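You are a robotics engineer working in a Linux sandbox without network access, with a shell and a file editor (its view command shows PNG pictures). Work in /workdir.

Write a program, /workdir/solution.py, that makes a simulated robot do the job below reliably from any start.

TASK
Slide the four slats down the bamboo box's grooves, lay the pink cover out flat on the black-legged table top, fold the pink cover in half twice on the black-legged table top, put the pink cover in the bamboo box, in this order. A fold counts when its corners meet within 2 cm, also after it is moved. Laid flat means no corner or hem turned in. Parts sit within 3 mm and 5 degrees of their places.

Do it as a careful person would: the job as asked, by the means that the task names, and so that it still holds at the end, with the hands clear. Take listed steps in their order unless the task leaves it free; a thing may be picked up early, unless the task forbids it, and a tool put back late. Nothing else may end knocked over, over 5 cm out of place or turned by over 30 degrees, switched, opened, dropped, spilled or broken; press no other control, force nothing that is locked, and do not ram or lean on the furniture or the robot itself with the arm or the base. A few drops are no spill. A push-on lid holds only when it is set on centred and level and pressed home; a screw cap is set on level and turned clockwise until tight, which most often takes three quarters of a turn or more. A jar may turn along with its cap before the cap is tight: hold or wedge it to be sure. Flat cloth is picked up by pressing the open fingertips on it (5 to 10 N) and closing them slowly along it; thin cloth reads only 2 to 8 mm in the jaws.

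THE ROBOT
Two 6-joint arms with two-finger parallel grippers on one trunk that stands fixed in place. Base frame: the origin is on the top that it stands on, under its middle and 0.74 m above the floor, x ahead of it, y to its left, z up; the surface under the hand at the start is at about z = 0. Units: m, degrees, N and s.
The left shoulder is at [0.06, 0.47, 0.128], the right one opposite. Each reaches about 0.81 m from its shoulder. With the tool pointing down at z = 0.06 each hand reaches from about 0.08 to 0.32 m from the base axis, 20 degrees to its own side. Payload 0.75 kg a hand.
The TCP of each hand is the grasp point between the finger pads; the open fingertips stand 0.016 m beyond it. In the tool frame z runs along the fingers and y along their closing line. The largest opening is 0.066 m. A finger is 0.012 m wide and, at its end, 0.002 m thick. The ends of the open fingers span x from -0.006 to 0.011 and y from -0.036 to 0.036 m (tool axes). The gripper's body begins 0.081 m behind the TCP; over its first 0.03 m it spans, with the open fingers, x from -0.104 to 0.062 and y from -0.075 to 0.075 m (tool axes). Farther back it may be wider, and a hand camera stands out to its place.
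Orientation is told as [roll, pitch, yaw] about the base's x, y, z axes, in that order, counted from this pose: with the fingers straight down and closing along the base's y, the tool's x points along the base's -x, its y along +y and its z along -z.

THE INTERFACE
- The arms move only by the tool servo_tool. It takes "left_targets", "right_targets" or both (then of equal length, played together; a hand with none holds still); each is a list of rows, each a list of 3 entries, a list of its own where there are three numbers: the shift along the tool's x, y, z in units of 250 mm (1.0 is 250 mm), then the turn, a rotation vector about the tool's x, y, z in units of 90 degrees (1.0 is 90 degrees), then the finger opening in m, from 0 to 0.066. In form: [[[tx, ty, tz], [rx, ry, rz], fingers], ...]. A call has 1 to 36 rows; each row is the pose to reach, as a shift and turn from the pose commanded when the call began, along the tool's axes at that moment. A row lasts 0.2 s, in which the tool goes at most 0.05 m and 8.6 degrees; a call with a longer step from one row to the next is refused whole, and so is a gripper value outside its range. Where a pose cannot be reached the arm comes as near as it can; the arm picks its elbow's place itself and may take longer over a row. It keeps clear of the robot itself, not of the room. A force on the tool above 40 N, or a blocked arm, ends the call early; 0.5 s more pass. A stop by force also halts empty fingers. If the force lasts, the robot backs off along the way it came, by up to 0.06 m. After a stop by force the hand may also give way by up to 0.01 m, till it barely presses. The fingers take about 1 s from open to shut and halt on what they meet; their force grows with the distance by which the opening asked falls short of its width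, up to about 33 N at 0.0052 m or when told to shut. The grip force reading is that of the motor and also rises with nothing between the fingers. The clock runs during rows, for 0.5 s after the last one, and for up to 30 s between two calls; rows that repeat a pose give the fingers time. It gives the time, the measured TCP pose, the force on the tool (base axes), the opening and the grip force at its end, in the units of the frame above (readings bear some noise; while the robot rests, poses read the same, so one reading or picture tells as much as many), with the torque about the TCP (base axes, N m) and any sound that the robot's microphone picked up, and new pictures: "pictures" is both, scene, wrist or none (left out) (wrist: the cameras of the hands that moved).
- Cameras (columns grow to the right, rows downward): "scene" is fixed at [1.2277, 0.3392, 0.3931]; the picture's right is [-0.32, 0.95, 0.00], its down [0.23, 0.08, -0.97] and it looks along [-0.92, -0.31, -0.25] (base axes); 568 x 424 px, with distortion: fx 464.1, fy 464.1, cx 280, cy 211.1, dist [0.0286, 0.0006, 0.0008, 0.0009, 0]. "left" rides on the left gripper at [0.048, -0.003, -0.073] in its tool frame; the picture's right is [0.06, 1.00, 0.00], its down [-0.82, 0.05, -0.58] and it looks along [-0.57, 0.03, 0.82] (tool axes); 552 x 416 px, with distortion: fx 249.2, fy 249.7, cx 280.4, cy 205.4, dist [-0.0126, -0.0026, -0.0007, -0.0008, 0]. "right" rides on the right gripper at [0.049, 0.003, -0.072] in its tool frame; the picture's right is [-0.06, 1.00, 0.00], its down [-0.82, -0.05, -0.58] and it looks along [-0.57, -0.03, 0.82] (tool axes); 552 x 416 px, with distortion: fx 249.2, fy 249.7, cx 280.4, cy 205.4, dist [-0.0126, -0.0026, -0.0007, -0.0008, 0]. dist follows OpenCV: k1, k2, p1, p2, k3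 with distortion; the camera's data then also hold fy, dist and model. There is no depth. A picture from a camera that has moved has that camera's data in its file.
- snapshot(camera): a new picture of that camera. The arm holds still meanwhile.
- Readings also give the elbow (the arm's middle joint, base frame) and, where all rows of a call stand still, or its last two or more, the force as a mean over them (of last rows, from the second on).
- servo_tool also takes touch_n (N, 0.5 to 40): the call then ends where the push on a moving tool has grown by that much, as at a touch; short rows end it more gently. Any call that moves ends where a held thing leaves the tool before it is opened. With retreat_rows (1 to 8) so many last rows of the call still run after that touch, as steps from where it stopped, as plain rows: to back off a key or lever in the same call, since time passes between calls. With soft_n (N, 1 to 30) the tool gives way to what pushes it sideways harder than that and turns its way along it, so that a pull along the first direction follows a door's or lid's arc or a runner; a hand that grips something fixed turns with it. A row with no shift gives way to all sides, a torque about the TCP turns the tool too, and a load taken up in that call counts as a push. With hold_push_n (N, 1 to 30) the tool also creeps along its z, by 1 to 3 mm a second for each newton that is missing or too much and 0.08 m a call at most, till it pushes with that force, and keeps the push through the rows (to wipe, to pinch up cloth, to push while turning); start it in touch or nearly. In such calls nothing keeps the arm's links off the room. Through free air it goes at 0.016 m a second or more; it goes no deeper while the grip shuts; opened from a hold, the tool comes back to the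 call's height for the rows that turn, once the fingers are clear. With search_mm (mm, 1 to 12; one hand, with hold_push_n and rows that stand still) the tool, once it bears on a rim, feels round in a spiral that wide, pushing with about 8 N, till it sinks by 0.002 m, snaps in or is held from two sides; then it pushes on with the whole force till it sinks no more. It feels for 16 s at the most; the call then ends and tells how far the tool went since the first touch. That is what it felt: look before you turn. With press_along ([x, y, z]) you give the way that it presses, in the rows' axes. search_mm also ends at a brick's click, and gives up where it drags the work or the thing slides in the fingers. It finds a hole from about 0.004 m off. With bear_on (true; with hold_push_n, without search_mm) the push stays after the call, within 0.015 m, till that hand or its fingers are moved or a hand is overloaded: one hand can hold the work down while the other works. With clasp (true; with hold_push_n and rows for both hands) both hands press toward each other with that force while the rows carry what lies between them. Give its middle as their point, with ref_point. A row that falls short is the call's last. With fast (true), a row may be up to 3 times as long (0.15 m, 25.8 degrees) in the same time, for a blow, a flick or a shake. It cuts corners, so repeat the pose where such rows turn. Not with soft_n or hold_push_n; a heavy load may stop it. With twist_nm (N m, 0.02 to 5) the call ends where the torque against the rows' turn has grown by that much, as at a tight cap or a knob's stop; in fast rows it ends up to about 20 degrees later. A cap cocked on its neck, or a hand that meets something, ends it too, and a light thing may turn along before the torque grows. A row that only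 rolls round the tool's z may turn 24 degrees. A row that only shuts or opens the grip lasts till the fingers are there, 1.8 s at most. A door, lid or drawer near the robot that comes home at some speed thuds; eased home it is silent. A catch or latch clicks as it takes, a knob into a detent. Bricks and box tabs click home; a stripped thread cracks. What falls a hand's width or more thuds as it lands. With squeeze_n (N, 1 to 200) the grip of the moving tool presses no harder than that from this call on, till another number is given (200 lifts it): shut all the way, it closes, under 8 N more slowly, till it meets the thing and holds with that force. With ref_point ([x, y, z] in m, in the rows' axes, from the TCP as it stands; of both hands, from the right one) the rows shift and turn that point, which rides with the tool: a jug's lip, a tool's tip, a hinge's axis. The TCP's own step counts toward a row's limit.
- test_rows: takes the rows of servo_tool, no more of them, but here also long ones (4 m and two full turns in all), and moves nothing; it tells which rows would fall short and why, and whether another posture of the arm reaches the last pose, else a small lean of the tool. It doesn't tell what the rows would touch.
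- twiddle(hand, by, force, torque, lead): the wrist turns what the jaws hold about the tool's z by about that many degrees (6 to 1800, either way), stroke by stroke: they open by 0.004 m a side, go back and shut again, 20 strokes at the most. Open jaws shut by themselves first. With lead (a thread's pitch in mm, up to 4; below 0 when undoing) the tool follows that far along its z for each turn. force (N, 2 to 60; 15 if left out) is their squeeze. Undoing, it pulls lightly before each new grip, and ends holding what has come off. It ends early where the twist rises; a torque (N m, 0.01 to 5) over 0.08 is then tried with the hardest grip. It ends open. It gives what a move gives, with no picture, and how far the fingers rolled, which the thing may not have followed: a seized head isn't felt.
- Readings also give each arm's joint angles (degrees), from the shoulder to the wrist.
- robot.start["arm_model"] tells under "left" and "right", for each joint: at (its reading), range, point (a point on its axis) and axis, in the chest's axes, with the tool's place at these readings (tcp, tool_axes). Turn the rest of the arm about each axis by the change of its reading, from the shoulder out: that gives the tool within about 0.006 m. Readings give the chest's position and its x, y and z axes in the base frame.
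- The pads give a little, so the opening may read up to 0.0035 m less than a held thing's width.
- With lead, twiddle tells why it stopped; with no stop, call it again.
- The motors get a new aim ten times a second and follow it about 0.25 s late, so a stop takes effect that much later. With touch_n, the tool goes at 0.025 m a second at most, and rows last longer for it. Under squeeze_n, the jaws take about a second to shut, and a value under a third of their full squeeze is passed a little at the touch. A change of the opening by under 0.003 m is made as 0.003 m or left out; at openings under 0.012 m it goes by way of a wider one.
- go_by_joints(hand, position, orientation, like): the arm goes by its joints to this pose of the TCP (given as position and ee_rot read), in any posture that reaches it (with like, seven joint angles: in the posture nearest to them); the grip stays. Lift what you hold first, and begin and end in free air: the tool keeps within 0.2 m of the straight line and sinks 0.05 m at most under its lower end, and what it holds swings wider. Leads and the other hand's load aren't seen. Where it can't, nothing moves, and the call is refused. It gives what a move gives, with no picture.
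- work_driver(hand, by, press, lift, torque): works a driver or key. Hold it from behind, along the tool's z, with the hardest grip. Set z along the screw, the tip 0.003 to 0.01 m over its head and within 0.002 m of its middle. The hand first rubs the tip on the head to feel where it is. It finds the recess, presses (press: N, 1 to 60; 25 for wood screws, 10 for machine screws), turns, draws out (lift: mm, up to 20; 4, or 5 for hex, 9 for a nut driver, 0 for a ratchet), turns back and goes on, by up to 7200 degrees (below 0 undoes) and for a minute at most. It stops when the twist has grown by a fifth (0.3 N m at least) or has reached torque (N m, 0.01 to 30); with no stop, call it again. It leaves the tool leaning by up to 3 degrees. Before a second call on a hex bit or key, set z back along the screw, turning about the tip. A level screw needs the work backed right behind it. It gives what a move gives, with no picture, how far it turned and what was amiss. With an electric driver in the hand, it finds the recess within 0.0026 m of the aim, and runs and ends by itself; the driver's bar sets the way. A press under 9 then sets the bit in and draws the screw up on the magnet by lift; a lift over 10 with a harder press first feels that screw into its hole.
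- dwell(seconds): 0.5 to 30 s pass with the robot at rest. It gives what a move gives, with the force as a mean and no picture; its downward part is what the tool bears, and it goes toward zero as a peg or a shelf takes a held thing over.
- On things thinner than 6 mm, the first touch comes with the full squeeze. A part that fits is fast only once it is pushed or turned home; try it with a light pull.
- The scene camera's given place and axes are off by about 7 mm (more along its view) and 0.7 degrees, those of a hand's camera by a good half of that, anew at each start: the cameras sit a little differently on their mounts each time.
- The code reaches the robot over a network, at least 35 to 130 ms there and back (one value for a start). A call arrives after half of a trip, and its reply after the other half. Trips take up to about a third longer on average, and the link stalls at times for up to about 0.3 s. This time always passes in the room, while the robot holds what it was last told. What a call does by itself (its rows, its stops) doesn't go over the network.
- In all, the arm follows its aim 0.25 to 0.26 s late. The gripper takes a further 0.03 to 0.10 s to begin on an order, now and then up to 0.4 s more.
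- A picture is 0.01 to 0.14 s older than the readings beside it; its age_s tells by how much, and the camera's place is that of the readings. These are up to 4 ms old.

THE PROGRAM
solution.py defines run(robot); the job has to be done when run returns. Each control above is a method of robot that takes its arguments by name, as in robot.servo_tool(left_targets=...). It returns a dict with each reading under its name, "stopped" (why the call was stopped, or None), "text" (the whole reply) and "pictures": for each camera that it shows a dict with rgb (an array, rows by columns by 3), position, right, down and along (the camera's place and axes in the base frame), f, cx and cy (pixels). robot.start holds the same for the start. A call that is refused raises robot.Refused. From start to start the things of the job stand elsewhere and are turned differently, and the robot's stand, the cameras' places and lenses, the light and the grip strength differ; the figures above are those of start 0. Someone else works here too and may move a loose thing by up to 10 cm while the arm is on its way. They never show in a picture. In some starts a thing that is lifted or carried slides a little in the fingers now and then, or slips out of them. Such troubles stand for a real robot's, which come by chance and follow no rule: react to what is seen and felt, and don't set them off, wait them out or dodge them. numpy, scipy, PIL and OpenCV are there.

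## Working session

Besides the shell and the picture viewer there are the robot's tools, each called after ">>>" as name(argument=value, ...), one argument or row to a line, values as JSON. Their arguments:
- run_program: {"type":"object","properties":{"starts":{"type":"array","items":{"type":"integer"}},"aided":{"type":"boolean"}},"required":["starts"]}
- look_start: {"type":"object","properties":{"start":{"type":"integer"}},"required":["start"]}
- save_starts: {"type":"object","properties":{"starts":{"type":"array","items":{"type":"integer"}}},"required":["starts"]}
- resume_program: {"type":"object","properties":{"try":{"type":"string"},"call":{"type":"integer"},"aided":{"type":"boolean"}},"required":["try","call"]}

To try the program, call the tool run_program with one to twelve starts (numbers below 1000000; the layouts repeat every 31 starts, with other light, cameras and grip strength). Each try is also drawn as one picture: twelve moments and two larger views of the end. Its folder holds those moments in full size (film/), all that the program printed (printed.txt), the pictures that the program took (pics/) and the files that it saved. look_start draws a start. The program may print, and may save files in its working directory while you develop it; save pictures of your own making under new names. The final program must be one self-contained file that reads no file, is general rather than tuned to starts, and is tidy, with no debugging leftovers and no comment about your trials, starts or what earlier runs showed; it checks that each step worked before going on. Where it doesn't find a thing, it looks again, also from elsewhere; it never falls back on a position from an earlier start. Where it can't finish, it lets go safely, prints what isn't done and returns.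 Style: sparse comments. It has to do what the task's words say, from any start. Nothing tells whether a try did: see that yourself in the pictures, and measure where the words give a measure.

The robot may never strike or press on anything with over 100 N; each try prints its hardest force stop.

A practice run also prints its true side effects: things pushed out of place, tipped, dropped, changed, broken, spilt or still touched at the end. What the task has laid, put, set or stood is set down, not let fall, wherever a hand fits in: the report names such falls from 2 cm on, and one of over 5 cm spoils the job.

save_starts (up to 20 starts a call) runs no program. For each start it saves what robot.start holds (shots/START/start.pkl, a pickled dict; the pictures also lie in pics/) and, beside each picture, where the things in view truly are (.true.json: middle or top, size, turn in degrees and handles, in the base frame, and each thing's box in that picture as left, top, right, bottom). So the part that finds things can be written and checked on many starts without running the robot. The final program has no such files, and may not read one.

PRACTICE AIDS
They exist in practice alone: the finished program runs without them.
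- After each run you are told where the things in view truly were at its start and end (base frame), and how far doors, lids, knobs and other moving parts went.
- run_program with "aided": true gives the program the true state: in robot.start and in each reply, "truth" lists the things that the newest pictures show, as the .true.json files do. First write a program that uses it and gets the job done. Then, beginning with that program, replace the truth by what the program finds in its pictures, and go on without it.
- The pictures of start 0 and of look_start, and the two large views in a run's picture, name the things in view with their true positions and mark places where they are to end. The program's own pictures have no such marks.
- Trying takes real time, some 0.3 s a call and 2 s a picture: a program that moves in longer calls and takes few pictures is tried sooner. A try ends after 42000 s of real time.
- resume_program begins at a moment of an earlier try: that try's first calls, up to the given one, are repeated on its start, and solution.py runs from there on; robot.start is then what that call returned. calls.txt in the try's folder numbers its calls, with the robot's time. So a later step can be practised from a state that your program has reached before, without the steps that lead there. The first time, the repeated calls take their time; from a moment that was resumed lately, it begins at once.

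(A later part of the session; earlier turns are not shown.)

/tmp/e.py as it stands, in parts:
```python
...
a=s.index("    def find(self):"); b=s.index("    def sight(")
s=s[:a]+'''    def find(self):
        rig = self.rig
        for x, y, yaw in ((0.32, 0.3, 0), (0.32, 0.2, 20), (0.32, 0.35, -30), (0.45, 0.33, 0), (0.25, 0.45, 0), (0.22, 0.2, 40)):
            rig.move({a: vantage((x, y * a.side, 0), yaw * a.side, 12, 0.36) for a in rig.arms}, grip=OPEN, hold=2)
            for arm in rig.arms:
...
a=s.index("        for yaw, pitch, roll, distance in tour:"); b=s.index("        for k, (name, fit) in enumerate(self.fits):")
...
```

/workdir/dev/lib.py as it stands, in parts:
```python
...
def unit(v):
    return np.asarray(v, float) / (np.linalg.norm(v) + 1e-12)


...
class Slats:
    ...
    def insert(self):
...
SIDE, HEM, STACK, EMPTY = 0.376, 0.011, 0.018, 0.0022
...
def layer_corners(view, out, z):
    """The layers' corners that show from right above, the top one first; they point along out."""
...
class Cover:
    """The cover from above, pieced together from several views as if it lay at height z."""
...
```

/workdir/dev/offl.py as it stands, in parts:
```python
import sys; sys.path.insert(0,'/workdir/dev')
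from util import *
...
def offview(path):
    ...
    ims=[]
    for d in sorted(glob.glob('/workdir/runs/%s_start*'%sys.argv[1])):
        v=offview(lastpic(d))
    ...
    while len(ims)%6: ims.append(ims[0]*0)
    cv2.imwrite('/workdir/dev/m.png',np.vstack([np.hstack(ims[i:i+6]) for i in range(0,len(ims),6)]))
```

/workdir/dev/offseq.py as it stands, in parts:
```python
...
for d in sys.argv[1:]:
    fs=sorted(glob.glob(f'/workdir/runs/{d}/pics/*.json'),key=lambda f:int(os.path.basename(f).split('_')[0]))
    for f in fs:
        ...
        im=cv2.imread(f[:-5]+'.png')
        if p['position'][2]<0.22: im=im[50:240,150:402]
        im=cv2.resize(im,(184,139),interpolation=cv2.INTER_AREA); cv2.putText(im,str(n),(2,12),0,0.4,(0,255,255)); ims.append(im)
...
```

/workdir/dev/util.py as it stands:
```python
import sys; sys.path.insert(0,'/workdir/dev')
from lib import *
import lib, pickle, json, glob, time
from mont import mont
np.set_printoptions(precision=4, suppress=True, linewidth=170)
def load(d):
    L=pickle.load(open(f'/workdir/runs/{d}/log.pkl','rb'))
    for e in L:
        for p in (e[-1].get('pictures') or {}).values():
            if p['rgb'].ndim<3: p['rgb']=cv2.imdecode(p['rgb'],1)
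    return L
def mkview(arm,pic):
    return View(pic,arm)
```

>>> run_program(
  starts=[157,158,159,160,161,162,163,164,165,166,167,168],
)

```text
start 157: the program ran to its end; ended at 2186 s after 995 calls; force stops 0; side effects: none; picture: runs/084_start157/film.png
truly, at the start (base frame, m): side slat middle [0.296, 0.347, 0.034], turned 19.0 degrees; side slat middle [0.313, 0.3, 0.034], turned 19.0 degrees; side slat middle [0.329, 0.252, 0.034], turned 19.0 degrees; side slat middle [0.345, 0.205, 0.034], turned 19.0 degrees; pink cover middle [0.355, -0.059, 0.021], its own corners [[0.281, 0.054, 0.04], [0.318, -0.106, 0.003], [0.369, -0.193, 0.003], [0.449, 0.079, 0.01]], 32% lying open; bamboo box top [0.305, -0.4, 0.009], turned 0.0 degrees; slat insert middle [0.321, 0.276, 0.012], turned -71.0 degrees; bamboo box middle [0.305, -0.4, 0.031], turned -90.0 degrees; yellow t-shirt middle [0.594, -0.5, 0.035], its own corners (two of the hem, then the upper outer ends) [[0.513, -0.495, 0.002], [0.589, -0.477, 0.001], [0.61, -0.598, 0.001], [0.533, -0.427, 0.003]], the middle of its top edge [0.686, -0.552, 0.002], 17% lying open
truly, at the end (base frame, m): side slat middle [0.317, -0.281, 0.035], turned -180.0 degrees; side slat middle [0.442, -0.404, 0.035], turned -90.0 degrees; side slat middle [0.193, -0.406, 0.035], turned -90.0 degrees; side slat middle [0.319, -0.53, 0.035], turned -180.0 degrees; pink cover middle [0.317, -0.408, 0.021], its own corners [[0.233, -0.502, 0.014], [0.232, -0.495, 0.03], [0.221, -0.488, 0.02], [0.22, -0.496, 0.015]], 26% lying open; black-legged table top top [0.29, -0.05, 0.0], turned -90.0 degrees; bamboo box top [0.318, -0.405, 0.009], turned 0.0 degrees; bamboo box middle [0.318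, -0.405, 0.031], turned -90.0 degrees; slat insert middle [0.317, 0.308, 0.012], turned -71.0 degrees; yellow t-shirt middle [0.594, -0.5, 0.035], its own corners (two of the hem, then the upper outer ends) [[0.513, -0.495, 0.002], [0.589, -0.477, 0.001], [0.61, -0.598, 0.001], [0.533, -0.427, 0.003]], the middle of its top edge [0.686, -0.552, 0.002], 17% lying open

start 158: the program ran to its end; ended at 931 s after 441 calls; force stops 0; side effects: none; picture: runs/084_start158/film.png
truly, at the start (base frame, m): side slat middle [0.319, 0.346, 0.034], turned -3.0 degrees; side slat middle [0.317, 0.296, 0.034], turned -3.0 degrees; side slat middle [0.314, 0.246, 0.034], turned -3.0 degrees; side slat middle [0.312, 0.196, 0.034], turned -3.0 degrees; pink cover middle [0.355, -0.059, 0.021], its own corners [[0.281, 0.054, 0.04], [0.318, -0.106, 0.003], [0.369, -0.193, 0.003], [0.449, 0.079, 0.01]], 32% lying open; black-legged table top top [0.29, -0.05, 0.0], turned -90.0 degrees; bamboo box top [0.305, -0.4, 0.009], turned 0.0 degrees; slat insert middle [0.316, 0.271, 0.012], turned -93.0 degrees; bamboo box middle [0.305, -0.4, 0.031], turned -90.0 degrees; yellow t-shirt middle [0.594, -0.5, 0.035], its own corners (two of the hem, then the upper outer ends) [[0.513, -0.495, 0.002], [0.589, -0.477, 0.001], [0.61, -0.598, 0.001], [0.533, -0.427, 0.003]], the middle of its top edge [0.686, -0.552, 0.002], 17% lying open
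truly, at the end (base frame, m): side slat middle [0.318, -0.276, 0.035], turned 180.0 degrees; side slat middle [0.442, -0.401, 0.035], turned -90.0 degrees; side slat middle [0.192, -0.401, 0.035], turned -90.0 degrees; side slat middle [0.317, -0.526, 0.035], turned 180.0 degrees; pink cover middle [0.319, -0.402, 0.02], its own corners [[0.223, -0.488, 0.021], [0.214, -0.479, 0.025], [0.228, -0.482, 0.032], [0.23, -0.49, 0.013]], 26% lying open; black-legged table top top [0.29, -0.05, 0.0], turned -90.0 degrees; bamboo box top [0.317, -0.401, 0.009], turned 0.0 degrees; bamboo box middle [0.317, -0.401, 0.031], turned -90.0 degrees; slat insert middle [0.316, 0.273, 0.012], turned -92.0 degrees; yellow t-shirt middle [0.594, -0.5, 0.035], its own corners (two of the hem, then the upper outer ends) [[0.513, -0.495, 0.002], [0.589, -0.477, 0.001], [0.61, -0.598, 0.001], [0.533, -0.427, 0.003]], the middle of its top edge [0.686, -0.552, 0.002], 17% lying open

start 159: the program ran to its end; ended at 1042 s after 462 calls; force stops 0; side effects: none; picture: runs/084_start159/film.png
truly, at the start (base frame, m): side slat middle [0.367, 0.349, 0.034], turned -6.0 degrees; side slat middle [0.361, 0.299, 0.034], turned -6.0 degrees; side slat middle [0.356, 0.249, 0.034], turned -6.0 degrees; side slat middle [0.351, 0.2, 0.034], turned -6.0 degrees; pink cover middle [0.355, -0.059, 0.021], its own corners [[0.281, 0.054, 0.04], [0.318, -0.106, 0.003], [0.369, -0.193, 0.003], [0.449, 0.079, 0.01]], 32% lying open; bamboo box top [0.305, -0.4, 0.009], turned 0.0 degrees; slat insert middle [0.359, 0.274, 0.012], turned -96.0 degrees; bamboo box middle [0.305, -0.4, 0.031], turned -90.0 degrees; yellow t-shirt middle [0.594, -0.5, 0.035], its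 own corners (two of the hem, then the upper outer ends) [[0.513, -0.495, 0.002], [0.589, -0.477, 0.001], [0.61, -0.598, 0.001], [0.533, -0.427, 0.003]], the middle of its top edge [0.686, -0.552, 0.002], 17% lying open
truly, at the end (base frame, m): side slat middle [0.314, -0.278, 0.035], turned -179.0 degrees; side slat middle [0.441, -0.402, 0.035], turned -89.0 degrees; side slat middle [0.191, -0.404, 0.035], turned -89.0 degrees; side slat middle [0.317, -0.528, 0.035], turned -180.0 degrees; pink cover middle [0.309, -0.401, 0.021], its own corners [[0.227, -0.495, 0.031], [0.218, -0.487, 0.027], [0.215, -0.485, 0.019], [0.221, -0.499, 0.012]], 26% lying open; black-legged table top top [0.29, -0.05, 0.0], turned -90.0 degrees; bamboo box top [0.316, -0.403, 0.009], turned 1.0 degrees; bamboo box middle [0.316, -0.403, 0.031], turned -89.0 degrees; slat insert middle [0.359, 0.286, 0.012], turned -96.0 degrees; yellow t-shirt middle [0.594, -0.5, 0.035], its own corners (two of the hem, then the upper outer ends) [[0.513, -0.495, 0.002], [0.589, -0.477, 0.001], [0.61, -0.598, 0.001], [0.533, -0.427, 0.003]], the middle of its top edge [0.686, -0.552, 0.002], 17% lying open

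start 160: the program ran to its end; ended at 678 s after 341 calls; force stops 0; side effects: none; picture: runs/084_start160/film.png
truly, at the start (base frame, m): side slat middle [0.361, 0.353, 0.034], turned -9.0 degrees; side slat middle [0.353, 0.304, 0.034], turned -9.0 degrees; side slat middle [0.344, 0.254, 0.034], turned -9.0 degrees; side slat middle [0.336, 0.205, 0.034], turned -9.0 degrees; pink cover middle [0.355, -0.059, 0.021], its own corners [[0.281, 0.054, 0.04], [0.318, -0.106, 0.003], [0.369, -0.193, 0.003], [0.449, 0.079, 0.01]], 32% lying open; bamboo box top [0.305, -0.4, 0.009], turned 0.0 degrees; slat insert middle [0.348, 0.279, 0.012], turned -99.0 degrees; bamboo box middle [0.305, -0.4, 0.031], turned -90.0 degrees; yellow t-shirt middle [0.594, -0.5, 0.035], its own corners (two of the hem, then the upper outer ends) [[0.513, -0.495, 0.002], [0.589, -0.477, 0.001], [0.61, -0.598, 0.001], [0.533, -0.427, 0.003]], the middle of its top edge [0.686, -0.552, 0.002], 17% lying open
truly, at the end (base frame, m): side slat middle [0.319, -0.275, 0.035], turned -179.0 degrees; side slat middle [0.447, -0.398, 0.035], turned -89.0 degrees; side slat middle [0.197, -0.401, 0.035], turned -89.0 degrees; side slat middle [0.324, -0.524, 0.035], turned -179.0 degrees; pink cover middle [0.322, -0.399, 0.021], its own corners [[0.235, -0.488, 0.012], [0.238, -0.486, 0.03], [0.224, -0.478, 0.023], [0.228, -0.49, 0.02]], 26% lying open; black-legged table top top [0.29, -0.05, 0.0], turned -90.0 degrees; bamboo box top [0.322, -0.399, 0.009], turned 1.0 degrees; bamboo box middle [0.322, -0.399, 0.031], turned -89.0 degrees; slat insert middle [0.348, 0.296, 0.012], turned -99.0 degrees; yellow t-shirt middle [0.594, -0.5, 0.035], its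 own corners (two of the hem, then the upper outer ends) [[0.513, -0.495, 0.002], [0.589, -0.477, 0.001], [0.61, -0.598, 0.001], [0.533, -0.427, 0.003]], the middle of its top edge [0.686, -0.552, 0.002], 17% lying open

start 161: the program ran to its end; ended at 682 s after 332 calls; force stops 0; side effects: none; picture: runs/084_start161/film.png
truly, at the start (base frame, m): side slat middle [0.316, 0.343, 0.034], turned 3.0 degrees; side slat middle [0.319, 0.293, 0.034], turned 3.0 degrees; side slat middle [0.322, 0.243, 0.034], turned 3.0 degrees; side slat middle [0.324, 0.193, 0.034], turned 3.0 degrees; pink cover middle [0.355, -0.059, 0.021], its own corners [[0.281, 0.054, 0.04], [0.318, -0.106, 0.003], [0.369, -0.193, 0.003], [0.449, 0.079, 0.01]], 32% lying open; black-legged table top top [0.29, -0.05, 0.0], turned -90.0 degrees; bamboo box top [0.305, -0.4, 0.009], turned 0.0 degrees; slat insert middle [0.32, 0.268, 0.012], turned -87.0 degrees; bamboo box middle [0.305, -0.4, 0.031], turned -90.0 degrees; yellow t-shirt middle [0.594, -0.5, 0.035], its own corners (two of the hem, then the upper outer ends) [[0.513, -0.495, 0.002], [0.589, -0.477, 0.001], [0.61, -0.598, 0.001], [0.533, -0.427, 0.003]], the middle of its top edge [0.686, -0.552, 0.002], 17% lying open
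truly, at the end (base frame, m): side slat middle [0.325, -0.271, 0.035], turned -180.0 degrees; side slat middle [0.45, -0.395, 0.035], turned -90.0 degrees; side slat middle [0.2, -0.397, 0.035], turned -90.0 degrees; side slat middle [0.326, -0.521, 0.035], turned -180.0 degrees; pink cover middle [0.327, -0.393, 0.022], its own corners [[0.245, -0.479, 0.012], [0.242, -0.478, 0.029], [0.231, -0.473, 0.022], [0.236, -0.483, 0.02]], 26% lying open; black-legged table top top [0.29, -0.05, 0.0], turned -90.0 degrees; bamboo box top [0.325, -0.396, 0.009], turned 0.0 degrees; bamboo box middle [0.325, -0.396, 0.031], turned -90.0 degrees; slat insert middle [0.32, 0.284, 0.012], turned -87.0 degrees; yellow t-shirt middle [0.594, -0.5, 0.035], its own corners (two of the hem, then the upper outer ends) [[0.513, -0.495, 0.002], [0.589, -0.477, 0.001], [0.61, -0.598, 0.001], [0.533, -0.427, 0.003]], the middle of its top edge [0.686, -0.552, 0.002], 17% lying open

start 162: the program ran to its end; ended at 1041 s after 493 calls; force stops 0; side effects: none; picture: runs/084_start162/film.png
truly, at the start (base frame, m): side slat middle [0.324, 0.357, 0.034], turned -5.0 degrees; side slat middle [0.32, 0.308, 0.034], turned -5.0 degrees; side slat middle [0.316, 0.258, 0.034], turned -5.0 degrees; side slat middle [0.312, 0.208, 0.034], turned -5.0 degrees; pink cover middle [0.355, -0.059, 0.021], its own corners [[0.281, 0.054, 0.04], [0.318, -0.106, 0.003], [0.369, -0.193, 0.003], [0.449, 0.079, 0.01]], 32% lying open; bamboo box top [0.305, -0.4, 0.009], turned 0.0 degrees; slat insert middle [0.318, 0.283, 0.012], turned -95.0 degrees; bamboo box middle [0.305, -0.4, 0.031], turned -90.0 degrees; yellow t-shirt middle [0.594, -0.5, 0.035], its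 own corners (two of the hem, then the upper outer ends) [[0.513, -0.495, 0.002], [0.589, -0.477, 0.001], [0.61, -0.598, 0.001], [0.533, -0.427, 0.003]], the middle of its top edge [0.686, -0.552, 0.002], 17% lying open
truly, at the end (base frame, m): side slat middle [0.322, -0.278, 0.035], turned -180.0 degrees; side slat middle [0.197, -0.404, 0.035], turned -89.0 degrees; side slat middle [0.447, -0.401, 0.035], turned -90.0 degrees; side slat middle [0.324, -0.528, 0.035], turned -180.0 degrees; pink cover middle [0.322, -0.406, 0.021], its own corners [[0.226, -0.492, 0.021], [0.224, -0.486, 0.025], [0.231, -0.492, 0.032], [0.236, -0.493, 0.012]], 26% lying open; black-legged table top top [0.29, -0.05, 0.0], turned -90.0 degrees; bamboo box top [0.322, -0.403, 0.009], turned 0.0 degrees; bamboo box middle [0.322, -0.403, 0.031], turned -90.0 degrees; slat insert middle [0.318, 0.284, 0.012], turned -94.0 degrees; yellow t-shirt middle [0.594, -0.5, 0.035], its own corners (two of the hem, then the upper outer ends) [[0.513, -0.495, 0.002], [0.589, -0.477, 0.001], [0.61, -0.598, 0.001], [0.533, -0.427, 0.003]], the middle of its top edge [0.686, -0.552, 0.002], 17% lying open

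start 163: the program ran to its end; ended at 1173 s after 530 calls; force stops 0; side effects: none; picture: runs/084_start163/film.png
truly, at the start (base frame, m): side slat middle [0.313, 0.353, 0.034], turned 14.0 degrees; side slat middle [0.325, 0.304, 0.034], turned 14.0 degrees; side slat middle [0.336, 0.256, 0.034], turned 14.0 degrees; side slat middle [0.348, 0.207, 0.034], turned 14.0 degrees; pink cover middle [0.355, -0.059, 0.021], its own corners [[0.281, 0.054, 0.04], [0.318, -0.106, 0.003], [0.369, -0.193, 0.003], [0.449, 0.079, 0.01]], 32% lying open; black-legged table top top [0.29, -0.05, 0.0], turned -90.0 degrees; bamboo box top [0.305, -0.4, 0.009], turned 0.0 degrees; bamboo box middle [0.305, -0.4, 0.031], turned -90.0 degrees; yellow t-shirt middle [0.594, -0.5, 0.035], its own corners (two of the hem, then the upper outer ends) [[0.513, -0.495, 0.002], [0.589, -0.477, 0.001], [0.61, -0.598, 0.001], [0.533, -0.427, 0.003]], the middle of its top edge [0.686, -0.552, 0.002], 17% lying open; slat insert middle [0.331, 0.28, 0.012], turned -76.0 degrees
truly, at the end (base frame, m): side slat middle [0.314, -0.278, 0.035], turned -178.0 degrees; side slat middle [0.194, -0.407, 0.035], turned -88.0 degrees; side slat middle [0.444, -0.399, 0.035], turned -88.0 degrees; side slat middle [0.323, -0.528, 0.035], turned -178.0 degrees; pink cover middle [0.321, -0.402, 0.022], its own corners [[0.227, -0.491, 0.015], [0.224, -0.485, 0.021], [0.23, -0.488, 0.029], [0.236, -0.488, 0.012]], 26% lying open; black-legged table top top [0.29, -0.05, 0.0], turned -90.0 degrees; bamboo box top [0.319, -0.403, 0.009], turned 2.0 degrees; bamboo box middle [0.319, -0.403, 0.031], turned -88.0 degrees; slat insert middle [0.329, 0.295, 0.012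], turned -77.0 degrees; yellow t-shirt middle [0.594, -0.5, 0.035], its own corners (two of the hem, then the upper outer ends) [[0.513, -0.495, 0.002], [0.589, -0.477, 0.001], [0.61, -0.598, 0.001], [0.533, -0.427, 0.003]], the middle of its top edge [0.686, -0.552, 0.002], 17% lying open

start 164: the program ran to its end; ended at 708 s after 340 calls; force stops 0; side effects: none; picture: runs/084_start164/film.png
truly, at the start (base frame, m): side slat middle [0.268, 0.339, 0.034], turned 24.0 degrees; side slat middle [0.289, 0.293, 0.034], turned 24.0 degrees; side slat middle [0.309, 0.248, 0.034], turned 24.0 degrees; side slat middle [0.33, 0.202, 0.034], turned 24.0 degrees; pink cover middle [0.355, -0.059, 0.021], its own corners [[0.281, 0.054, 0.04], [0.318, -0.106, 0.003], [0.369, -0.193, 0.003], [0.449, 0.079, 0.01]], 32% lying open; bamboo box top [0.305, -0.4, 0.009], turned 0.0 degrees; slat insert middle [0.299, 0.271, 0.012], turned -66.0 degrees; bamboo box middle [0.305, -0.4, 0.031], turned -90.0 degrees; yellow t-shirt middle [0.594, -0.5, 0.035], its own corners (two of the hem, then the upper outer ends) [[0.513, -0.495, 0.002], [0.589, -0.477, 0.001], [0.61, -0.598, 0.001], [0.533, -0.427, 0.003]], the middle of its top edge [0.686, -0.552, 0.002], 17% lying open
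truly, at the end (base frame, m): side slat middle [0.31, -0.274, 0.035], turned -179.0 degrees; side slat middle [0.189, -0.403, 0.035], turned -89.0 degrees; side slat middle [0.438, -0.397, 0.035], turned -89.0 degrees; side slat middle [0.317, -0.524, 0.035], turned -179.0 degrees; pink cover middle [0.31, -0.4, 0.022], its own corners [[0.225, -0.488, 0.012], [0.231, -0.496, 0.03], [0.22, -0.492, 0.022], [0.219, -0.488, 0.017]], 26% lying open; black-legged table top top [0.29, -0.05, 0.0], turned -90.0 degrees; bamboo box top [0.313, -0.4, 0.009], turned 1.0 degrees; bamboo box middle [0.313, -0.4, 0.031], turned -89.0 degrees; slat insert middle [0.294, 0.303, 0.012], turned -66.0 degrees; yellow t-shirt middle [0.594, -0.5, 0.035], its own corners (two of the hem, then the upper outer ends) [[0.513, -0.495, 0.002], [0.589, -0.477, 0.001], [0.61, -0.598, 0.001], [0.533, -0.427, 0.003]], the middle of its top edge [0.686, -0.552, 0.002], 17% lying open

start 165: the program ran to its end; ended at 1639 s after 728 calls; force stops 0; side effects: none; picture: runs/084_start165/film.png
truly, at the start (base frame, m): side slat middle [0.313, 0.337, 0.034], turned 11.0 degrees; side slat middle [0.322, 0.288, 0.034], turned 11.0 degrees; side slat middle [0.331, 0.239, 0.034], turned 11.0 degrees; side slat middle [0.34, 0.19, 0.034], turned 11.0 degrees; pink cover middle [0.355, -0.059, 0.021], its own corners [[0.281, 0.054, 0.04], [0.318, -0.106, 0.003], [0.369, -0.193, 0.003], [0.449, 0.079, 0.01]], 32% lying open; black-legged table top top [0.29, -0.05, 0.0], turned -90.0 degrees; bamboo box top [0.305, -0.4, 0.009], turned 0.0 degrees; bamboo box middle [0.305, -0.4, 0.031], turned -90.0 degrees; yellow t-shirt middle [0.594, -0.5, 0.035], its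 own corners (two of the hem, then the upper outer ends) [[0.513, -0.495, 0.002], [0.589, -0.477, 0.001], [0.61, -0.598, 0.001], [0.533, -0.427, 0.003]], the middle of its top edge [0.686, -0.552, 0.002], 17% lying open; slat insert middle [0.327, 0.263, 0.012], turned -79.0 degrees
truly, at the end (base frame, m): side slat middle [0.32, -0.274, 0.035], turned -179.0 degrees; side slat middle [0.198, -0.401, 0.035], turned -89.0 degrees; side slat middle [0.448, -0.395, 0.035], turned -89.0 degrees; side slat middle [0.326, -0.523, 0.035], turned -179.0 degrees; pink cover middle [0.324, -0.403, 0.021], its own corners [[0.23, -0.481, 0.017], [0.229, -0.491, 0.022], [0.24, -0.495, 0.03], [0.231, -0.483, 0.012]], 25% lying open; black-legged table top top [0.29, -0.05, 0.0], turned -90.0 degrees; bamboo box top [0.323, -0.398, 0.009], turned 1.0 degrees; bamboo box middle [0.323, -0.398, 0.031], turned -89.0 degrees; slat insert middle [0.327, 0.297, 0.012], turned -80.0 degrees; yellow t-shirt middle [0.594, -0.5, 0.035], its own corners (two of the hem, then the upper outer ends) [[0.513, -0.495, 0.002], [0.589, -0.477, 0.001], [0.61, -0.598, 0.001], [0.533, -0.427, 0.003]], the middle of its top edge [0.686, -0.552, 0.002], 17% lying open

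start 166: the program ran to its end; ended at 1310 s after 580 calls; force stops 0; side effects: none; picture: runs/084_start166/film.png
truly, at the start (base frame, m): side slat middle [0.304, 0.341, 0.034], turned -3.0 degrees; side slat middle [0.302, 0.291, 0.034], turned -3.0 degrees; side slat middle [0.299, 0.241, 0.034], turned -3.0 degrees; side slat middle [0.296, 0.191, 0.034], turned -3.0 degrees; pink cover middle [0.355, -0.059, 0.021], its own corners [[0.281, 0.054, 0.04], [0.318, -0.106, 0.003], [0.369, -0.193, 0.003], [0.449, 0.079, 0.01]], 32% lying open; black-legged table top top [0.29, -0.05, 0.0], turned -90.0 degrees; bamboo box top [0.305, -0.4, 0.009], turned 0.0 degrees; slat insert middle [0.3, 0.266, 0.012], turned -93.0 degrees; bamboo box middle [0.305, -0.4, 0.031], turned -90.0 degrees; yellow t-shirt middle [0.594, -0.5, 0.035], its own corners (two of the hem, then the upper outer ends) [[0.513, -0.495, 0.002], [0.589, -0.477, 0.001], [0.61, -0.598, 0.001], [0.533, -0.427, 0.003]], the middle of its top edge [0.686, -0.552, 0.002], 17% lying open
truly, at the end (base frame, m): side slat middle [0.33, -0.275, 0.035], turned -179.0 degrees; side slat middle [0.206, -0.4, 0.035], turned -89.0 degrees; side slat middle [0.456, -0.398, 0.035], turned -90.0 degrees; side slat middle [0.332, -0.524, 0.035], turned -180.0 degrees; pink cover middle [0.332, -0.396, 0.022], its own corners [[0.246, -0.479, 0.012], [0.239, -0.485, 0.02], [0.236, -0.483, 0.025], [0.249, -0.485, 0.03]], 26% lying open; black-legged table top top [0.29, -0.05, 0.0], turned -90.0 degrees; bamboo box top [0.331, -0.399, 0.009], turned 0.0 degrees; bamboo box middle [0.331, -0.399, 0.031], turned -90.0 degrees; slat insert middle [0.301, 0.283, 0.012], turned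 -93.0 degrees; yellow t-shirt middle [0.594, -0.5, 0.035], its own corners (two of the hem, then the upper outer ends) [[0.513, -0.495, 0.002], [0.589, -0.477, 0.001], [0.61, -0.598, 0.001], [0.533, -0.427, 0.003]], the middle of its top edge [0.686, -0.552, 0.002], 17% lying open

start 167: the program ran to its end; ended at 763 s after 388 calls; force stops 0; side effects: none; picture: runs/084_start167/film.png
truly, at the start (base frame, m): side slat middle [0.354, 0.337, 0.034], turned 8.0 degrees; side slat middle [0.361, 0.288, 0.034], turned 8.0 degrees; side slat middle [0.368, 0.238, 0.034], turned 8.0 degrees; side slat middle [0.375, 0.189, 0.034], turned 8.0 degrees; pink cover middle [0.355, -0.059, 0.021], its own corners [[0.281, 0.054, 0.04], [0.318, -0.106, 0.003], [0.369, -0.193, 0.003], [0.449, 0.079, 0.01]], 32% lying open; bamboo box top [0.305, -0.4, 0.009], turned 0.0 degrees; slat insert middle [0.364, 0.263, 0.012], turned -82.0 degrees; bamboo box middle [0.305, -0.4, 0.031], turned -90.0 degrees; yellow t-shirt middle [0.594, -0.5, 0.035], its own corners (two of the hem, then the upper outer ends) [[0.513, -0.495, 0.002], [0.589, -0.477, 0.001], [0.61, -0.598, 0.001], [0.533, -0.427, 0.003]], the middle of its top edge [0.686, -0.552, 0.002], 17% lying open
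truly, at the end (base frame, m): side slat middle [0.319, -0.277, 0.035], turned -179.0 degrees; side slat middle [0.195, -0.405, 0.035], turned -89.0 degrees; side slat middle [0.445, -0.4, 0.035], turned -89.0 degrees; side slat middle [0.323, -0.527, 0.035], turned -179.0 degrees; pink cover middle [0.317, -0.406, 0.022], its own corners [[0.225, -0.488, 0.012], [0.229, -0.485, 0.03], [0.215, -0.479, 0.022], [0.215, -0.491, 0.017]], 26% lying open; black-legged table top top [0.29, -0.05, 0.0], turned -90.0 degrees; bamboo box top [0.321, -0.402, 0.009], turned 1.0 degrees; bamboo box middle [0.321, -0.402, 0.031], turned -89.0 degrees; slat insert middle [0.364, 0.287, 0.012], turned -82.0 degrees; yellow t-shirt middle [0.594, -0.5, 0.035], its own corners (two of the hem, then the upper outer ends) [[0.513, -0.495, 0.002], [0.589, -0.477, 0.001], [0.61, -0.598, 0.001], [0.533, -0.427, 0.003]], the middle of its top edge [0.686, -0.552, 0.002], 17% lying open

start 168: the program ran to its end; ended at 669 s after 342 calls; force stops 0; side effects: none; picture: runs/084_start168/film.png
truly, at the start (base frame, m): side slat middle [0.368, 0.353, 0.034], turned -1.0 degrees; side slat middle [0.367, 0.303, 0.034], turned -1.0 degrees; side slat middle [0.367, 0.253, 0.034], turned -1.0 degrees; side slat middle [0.366, 0.203, 0.034], turned -1.0 degrees; pink cover middle [0.355, -0.059, 0.021], its own corners [[0.281, 0.054, 0.04], [0.318, -0.106, 0.003], [0.369, -0.193, 0.003], [0.449, 0.079, 0.01]], 32% lying open; bamboo box top [0.305, -0.4, 0.009], turned 0.0 degrees; slat insert middle [0.367, 0.278, 0.012], turned -91.0 degrees; bamboo box middle [0.305, -0.4, 0.031], turned -90.0 degrees; yellow t-shirt middle [0.594, -0.5, 0.035], its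 own corners (two of the hem, then the upper outer ends) [[0.513, -0.495, 0.002], [0.589, -0.477, 0.001], [0.61, -0.598, 0.001], [0.533, -0.427, 0.003]], the middle of its top edge [0.686, -0.552, 0.002], 17% lying open
truly, at the end (base frame, m): side slat middle [0.322, -0.282, 0.035], turned -180.0 degrees; side slat middle [0.449, -0.406, 0.035], turned -90.0 degrees; side slat middle [0.198, -0.408, 0.035], turned -90.0 degrees; side slat middle [0.325, -0.532, 0.035], turned -180.0 degrees; pink cover middle [0.324, -0.41, 0.021], its own corners [[0.239, -0.497, 0.012], [0.24, -0.496, 0.03], [0.227, -0.491, 0.022], [0.226, -0.497, 0.016]], 26% lying open; black-legged table top top [0.29, -0.05, 0.0], turned -90.0 degrees; bamboo box top [0.323, -0.407, 0.009], turned 0.0 degrees; bamboo box middle [0.323, -0.407, 0.031], turned -90.0 degrees; slat insert middle [0.367, 0.279, 0.012], turned -90.0 degrees; yellow t-shirt middle [0.594, -0.5, 0.035], its own corners (two of the hem, then the upper outer ends) [[0.513, -0.495, 0.002], [0.589, -0.477, 0.001], [0.61, -0.598, 0.001], [0.533, -0.427, 0.003]], the middle of its top edge [0.686, -0.552, 0.002], 17% lying open
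```

```bash
cd /workdir && cat > dev/e084.py <<'EOF'
import numpy as np
C={157:[[0.233,-0.502,0.014],[0.232,-0.495,0.03],[0.221,-0.488,0.02],[0.22,-0.496,0.015]],
158:[[0.223,-0.488,0.021],[0.214,-0.479,0.025],[0.228,-0.482,0.032],[0.23,-0.49,0.013]],
159:[[0.227,-0.495,0.031],[0.218,-0.487,0.027],[0.215,-0.485,0.019],[0.221,-0.499,0.012]],
160:[[0.235,-0.488,0.012],[0.238,-0.486,0.03],[0.224,-0.478,0.023],[0.228,-0.49,0.02]],
161:[[0.245,-0.479,0.012],[0.242,-0.478,0.029],[0.231,-0.473,0.022],[0.236,-0.483,0.02]],
162:[[0.226,-0.492,0.021],[0.224,-0.486,0.025],[0.231,-0.492,0.032],[0.236,-0.493,0.012]],
163:[[0.227,-0.491,0.015],[0.224,-0.485,0.021],[0.23,-0.488,0.029],[0.236,-0.488,0.012]],
164:[[0.225,-0.488,0.012],[0.231,-0.496,0.03],[0.22,-0.492,0.022],[0.219,-0.488,0.017]],
165:[[0.23,-0.481,0.017],[0.229,-0.491,0.022],[0.24,-0.495,0.03],[0.231,-0.483,0.012]],
166:[[0.246,-0.479,0.012],[0.239,-0.485,0.02],[0.236,-0.483,0.025],[0.249,-0.485,0.03]],
167:[[0.225,-0.488,0.012],[0.229,-0.485,0.03],[0.215,-0.479,0.022],[0.215,-0.491,0.017]],
168:[[0.239,-0.497,0.012],[0.24,-0.496,0.03],[0.227,-0.491,0.022],[0.226,-0.497,0.016]]}
for k,c in C.items():
    c=np.array(c)*1e3; D=c[:,None]-c; print(k,'level %.1f 3d %.1f'%(np.linalg.norm(D[...,:2],axis=2).max(),np.linalg.norm(D,axis=2).max()))
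EOF
python3 dev/e084.py; cat runs/084_*/printed.txt
```

```text
157 level 18.4 3d 19.4
158 level 19.4 3d 22.8
159 level 15.6 3d 20.3
160 level 16.1 3d 18.5
161 level 15.2 3d 18.2
162 level 13.9 3d 20.6
163 level 12.4 3d 18.0
164 level 14.4 3d 20.6
165 level 17.2 3d 23.4
166 level 13.2 3d 19.2
167 level 15.2 3d 20.0
168 level 14.0 3d 19.8
```

View /workdir/runs/084_start168/film.png

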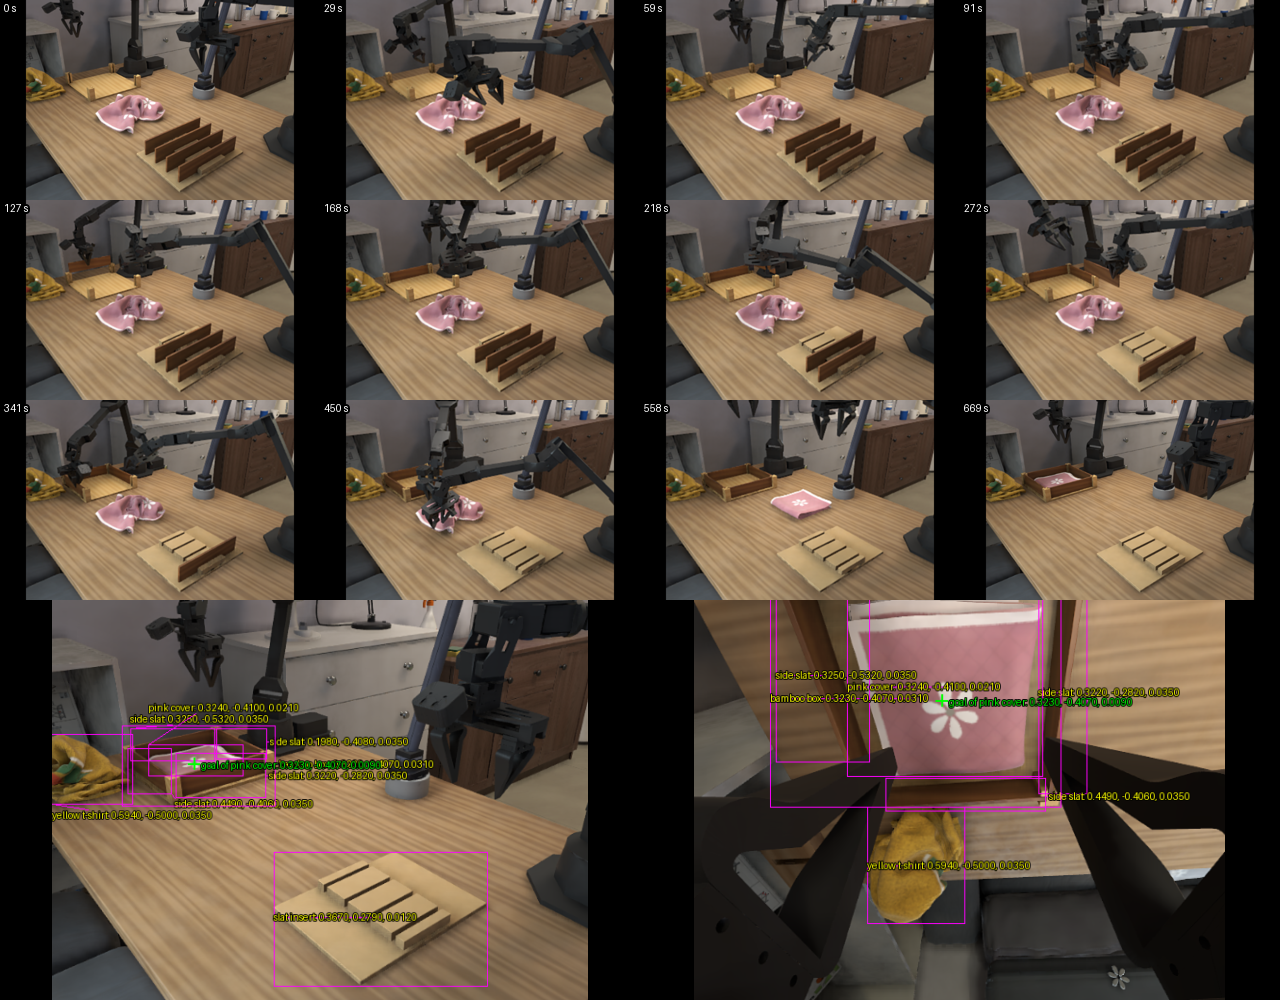

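```bash
cd /workdir && cat > dev/offredo.py <<'EOF'
import sys; sys.path.insert(0,'/workdir/dev')
from offl import *
ims=[]
for d in sorted(x for p in sys.argv[1].split(',') for x in glob.glob('/workdir/runs/%s_start*'%p)):
    fs=sorted(glob.glob(d+'/pics/*.json'),key=lambda f:int(os.path.basename(f).split('_')[0])); out=[]; pair=[]; cov=None; go=False; prev=None
    for f in fs:
        if 'scene' in f: continue
        p=json.load(open(f)); n=int(os.path.basename(f).split('_')[0]); x,y,z=p['position']; a=p['along']
        if n<200: continue
        if z>0.39 and abs(y)>0.1 and abs(a[1])>0.12 and abs(a[0])<0.15 and a[2]<-0.9:
            pair.append((n,offview(f[:-5])))
            if len(pair)%2==0 and 'right' in f:
                pair=[q for q in pair if q[0]>n-6]
                cov=Cover([q[1] for q in pair],0.009)
                if len(pair)==2: out.append('%.2f'%(cov.area/SIDE**2)); go=True
            continue
        pair=[]
        if go and z<0.22 and -0.985<a[2]<-0.88 and abs(a[0])<0.12 and x<0.3:
            v=offview(f[:-5]); lib._DBG.clear()
            try: c=layer_corners(v,unit((-1,1 if 'left' in f else -1,0)),z-0.175)
            except Exception: continue
            g=float(lib._DBG[0].split()[1]); out.append('[%s%.0f]'%('box ' if y<-0.4 else f.split('_')[-1][0],g))
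            if g>17.3: im=lib._GAPIM.copy(); cv2.putText(im,'%s %d %.0f'%(d[-3:],n,g),(2,14),0,0.5,(0,255,255)); ims.append(im)
    print(d[-3:],' '.join(out))
while len(ims)%7: ims.append(ims[0]*0)
cv2.imwrite('/workdir/dev/m.png',np.vstack([np.hstack(ims[i:i+7]) for i in range(0,len(ims),7)]))
EOF
python3 dev/offredo.py 083,084
```

```text
145 
146 
147 
148 
149 
150 
151 
152 
153 
154 
155 
156 
157 
158 
159 
160 
161 
162 
163 
164 
165 
166 
167 
168 Traceback (most recent call last):
  File "/workdir/dev/offredo.py", line 26, in <module>
    cv2.imwrite('/workdir/dev/m.png',np.vstack([np.hstack(ims[i:i+7]) for i in range(0,len(ims),7)]))
                                     ~~~~~~~~~^^^^^^^^^^^^^^^^^^^^^^^^^^^^^^^^^^^^^^^^^^^^^^^^^^^^^^
    return _nx.concatenate(arrs, 0, dtype=dtype, casting=casting)
           ~~~~~~~~~~~~~~~^^^^^^^^^^^^^^^^^^^^^^^^^^^^^^^^^^^^^^^
ValueError: need at least one array to concatenate
```

View /workdir/dev/m.png

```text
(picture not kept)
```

```bash
cd /workdir && for n in 309_left 310_right 357_right 327_left 328_right 345_right; do python3 -c "
import json;p=json.load(open('runs/083_start152/pics/$n.json'));print(p['position'],p['along'])"; done
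sed -i 's/if z>0.39 and abs(y)>0.1 and abs(a\[1\])>0.12 and abs(a\[0\])<0.15 and a\[2\]<-0.9:/if z>0.38 and abs(y)>0.15 and a[1]*np.sign(y)<-0.6 and abs(a[0])<0.2:/' dev/offredo.py; python3 dev/offredo.py 083,084
```

```text
[0.3083, 0.2762, 0.4242] [0.0171, -0.8123, -0.5829]
[0.3116, -0.3501, 0.4197] [-0.0207, 0.8059, -0.5917]
[0.2382, -0.3611, 0.4154] [-0.007, 0.8912, -0.4534]
[0.1134, 0.153, 0.1888] [-0.0029, -0.2654, -0.9642]
[0.1277, -0.2404, 0.1877] [-0.0416, 0.2185, -0.975]
[0.4213, -0.1984, 0.1095] [0.0637, 0.8945, -0.4424]
145 0.26 0.93 0.48 [l2] [r11] 0.42 0.23 [r16] [r15] [box 44] [box 15]
146 0.30 1.00 0.53 [l1] [r9] 0.50 0.26 [r16] [box 13] [box 11]
147 0.38 1.05 0.53 [l3] [r10] 0.60 0.29 [r14] [r14] [box 13] [box 10]
148 0.28 0.95 0.57 [l1] [r8] 0.45 0.22 [r12] [r14] [box 16] [box 16]
149 0.29 0.93 0.97 0.49 [l4] [r14] 0.47 0.24 [r11] [r10] [box 34] [box 10]
150 0.31 1.00 0.51 [l7] [r14] 0.51 0.26 [r9] [r8] [box 8] [box 10]
151 0.31 1.00 0.51 [l2] [r6] 0.51 0.26 0.64 1.00 0.52 [l14] [r12] 0.51 0.26 [r12] [box 26] [box 24] 0.29 0.24 0.36 0.34 0.60 0.60 0.30 0.30 0.67 1.01 0.52 [l11] [r16] 0.51 0.26 [r8] [r8] [box 4] [box 4]
152 0.20 0.86 0.44 [l3] [r9] 0.32 0.16 0.16 0.19 0.26 0.24 0.25 0.65 0.87 0.44 [l6] [r25] 0.44 0.23 0.24 0.35 0.52 0.76 0.48 0.48 0.24 0.74 0.86 0.44 [l4] [r19] 0.44 0.28 0.39 0.70 0.88 0.45 [l11] [r9] 0.33 0.16 [r12] [r9] [box 19] [box 19] 0.24 0.21 0.26 0.27 0.27 0.29 0.28 0.56 0.80 0.83 0.88 0.45 [l18] [r13] 0.34 0.16 [r15] [r15] [box 17] [box 17]
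153 0.26 0.90 0.92 0.47 [l3] [r14] 0.42 0.23 [r12] [r10] [box 6] [box 2]
154 0.25 0.91 0.47 [l3] [r9] 0.41 0.21 [r15] [r15] [box 15] [box 13]
155 0.38 1.07 1.09 0.56 [l5] 0.61 0.31 0.66 1.06 0.56 [l3] 0.62 0.32 [box 12]
156 0.28 0.93 0.47 [l2] [r7] 0.41 0.22 0.21 0.34 0.34 0.29 0.40 0.92 0.93 0.48 [l4] [r10] 0.41 0.21 [r11] [r11] [box 10] [box 9]
157 0.35 1.03 0.53 [l1] [r11] 0.58 0.30 [r62] [r14] [box 19] [box 24] 0.23 0.39 0.39 0.42 0.55 0.53 0.51 0.37 0.36 0.35 0.89 1.05 0.53 [l4] [r4] 0.57 0.29 [r62] 0.29 0.36 0.37 0.35 0.36 0.35 0.35 0.61 0.95 1.05 0.54 [l7] [r6] 0.57 0.29 [r63] 0.29 0.42 0.41 0.41 0.50 0.47 1.04 0.54 [l2] [r15] 0.58 0.30 0.68 1.03 0.54 [l10] [r21] 0.53 1.04 0.54 [l3] [r6] 0.58 0.30 [r60] [r11] [box 18] [box 17]
158 0.31 0.99 0.50 [l1] [r12] 0.50 0.26 0.26 0.36 0.59 0.91 1.00 0.50 [l6] [r10] 0.50 0.26 [r18] [r18] [box 19] [box 16]
159 0.32 0.92 1.03 0.52 [l13] [r10] 0.54 0.27 [r12] [r14] [box 22] [box 13]
160 0.23 0.90 0.47 [l1] [r12] 0.38 0.21 [r57] [r60] [box 16] [box 15]
161 0.19 0.88 0.48 [l2] [r11] 0.32 0.19 [r16] [r16] [box 16] [box 15]
162 0.27 0.95 0.49 [l1] [r12] 0.45 0.24 0.24 0.28 0.34 0.35 0.46 0.57 0.86 0.96 0.49 [l3] [r16] 0.44 0.23 [r12] [r12] [box 13] [box 11]
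163 0.29 0.91 0.89 0.98 0.51 [r13] 0.46 0.24 0.24 0.39 0.36 0.34 0.66 0.94 1.13 0.98 0.51 [r14] 0.46 0.24 [r13] [r58] [box 8] [box 34]
164 0.30 0.96 0.49 [l13] [r16] 0.48 0.24 [r11] [r11] [box 11] [box 12]
165 0.30 0.96 0.50 [l2] [r6] 0.47 0.24 [r16] [r15] [box 15] [box 17] 0.22 0.36 0.32 0.93 0.98 0.50 0.46 0.30 0.30 0.32 0.36 0.37 0.39 0.39 0.44 0.42 0.43 0.43 0.65 0.98 0.96 0.50 0.88 0.99 0.50 [l7] [r10] 0.46 0.24 [r17] [r15] [box 14] [box 12]
166 0.33 1.01 0.52 [l2] [r7] 0.52 0.26 0.58 0.57 0.35 0.35 0.50 0.37 0.36 0.32 0.34 0.32 0.81 1.01 0.51 [l3] [r17] 0.51 0.26 [r15] [r15] [box 17] [box 16]
167 0.32 1.01 0.51 [l2] [r13] 0.50 0.26 [r14] [r13] [box 16] [box 15]
168 0.26 0.93 0.49 [l1] [r10] 0.43 0.23 [r14] [r14] [box 12] [box 4]
```

View /workdir/dev/m.png

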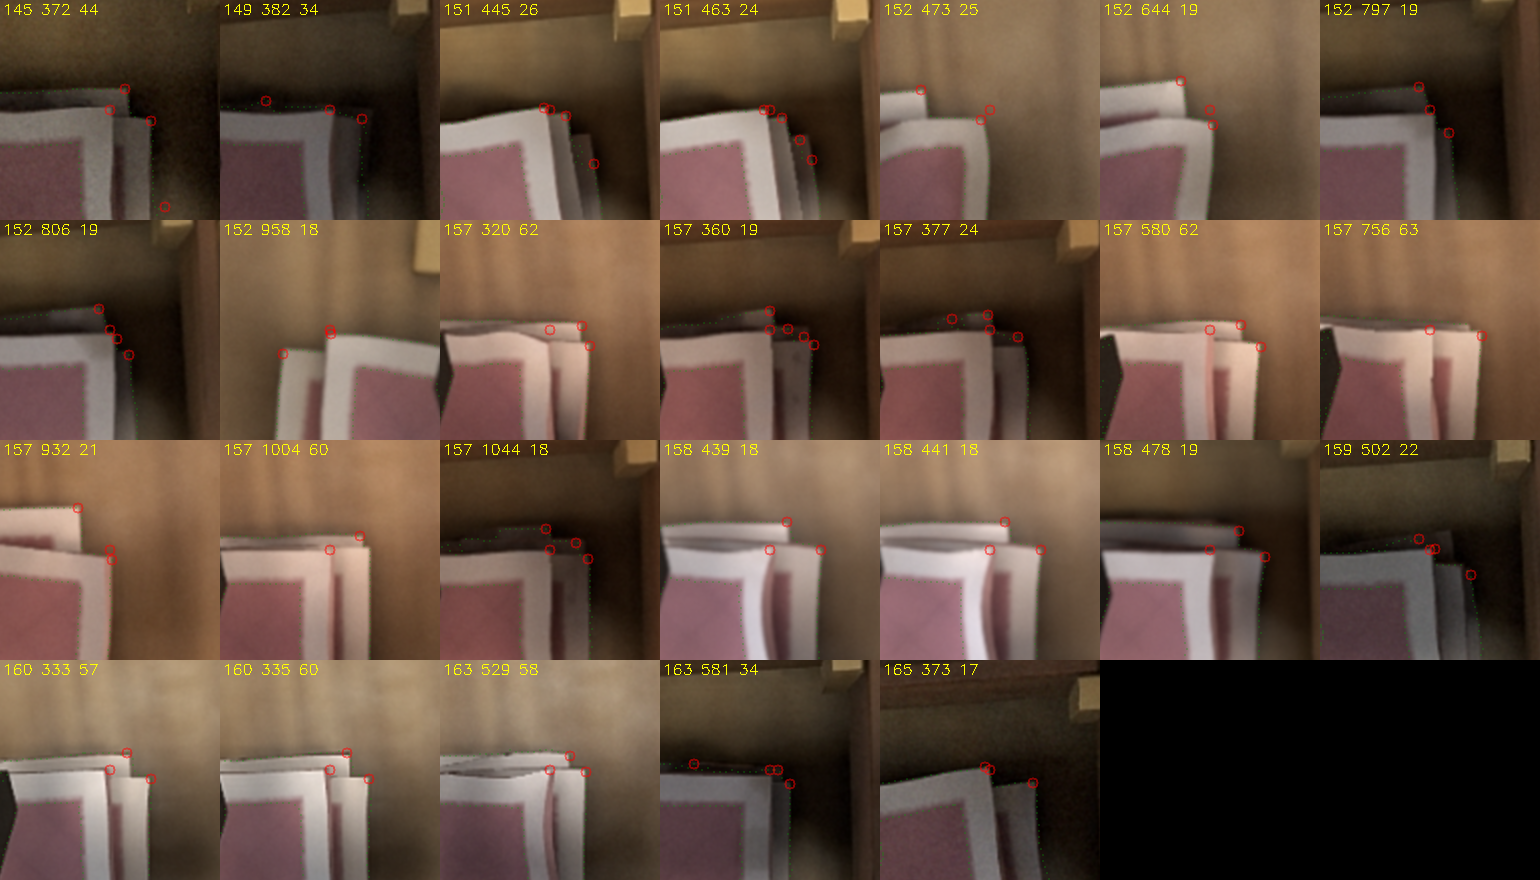

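```bash
cd /workdir && cat > dev/offredo2.py <<'EOF'
import sys; sys.path.insert(0,'/workdir/dev')
from offl import *
ims=[]
for d in sorted(x for p in sys.argv[1].split(',') for x in glob.glob('/workdir/runs/%s_start*'%p)):
    fs=sorted(glob.glob(d+'/pics/*right.json'),key=lambda f:int(os.path.basename(f).split('_')[0]))
    P=[json.load(open(f)) for f in fs]; K=''
    for p in P:
        x,y,z=p['position']; a=p['along']
        K+='L' if z>0.38 and a[1]>0.6 and abs(a[0])<0.2 else 'B' if z<0.14 and x>0.38 and y>-0.26 and a[1]>0.8 else 'I' if z<0.22 and a[2]<-0.88 and x<0.2 else '.'
    import re
    for m in re.finditer(r'BL+(?![IL])|BLLLL',K):
        i=m.start(); a=cv2.imread(fs[i][:-4]+'png'); b=cv2.imread(fs[i+1][:-4]+'png')
        a=cv2.resize(a[0:300,130:430],(200,200),interpolation=cv2.INTER_AREA); b=cv2.resize(b[85:225,245:405],(229,200),interpolation=cv2.INTER_CUBIC)
        im=np.hstack([a,b]); cv2.putText(im,d[-3:]+' '+os.path.basename(fs[i])[:4],(2,14),0,0.5,(0,255,255)); ims.append(im)
while len(ims)%4: ims.append(ims[0]*0)
cv2.imwrite('/workdir/dev/m.png',np.vstack([np.hstack(ims[i:i+4]) for i in range(0,len(ims),4)]))
EOF
python3 dev/offredo2.py 083,084
```

```text
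(no output)
```

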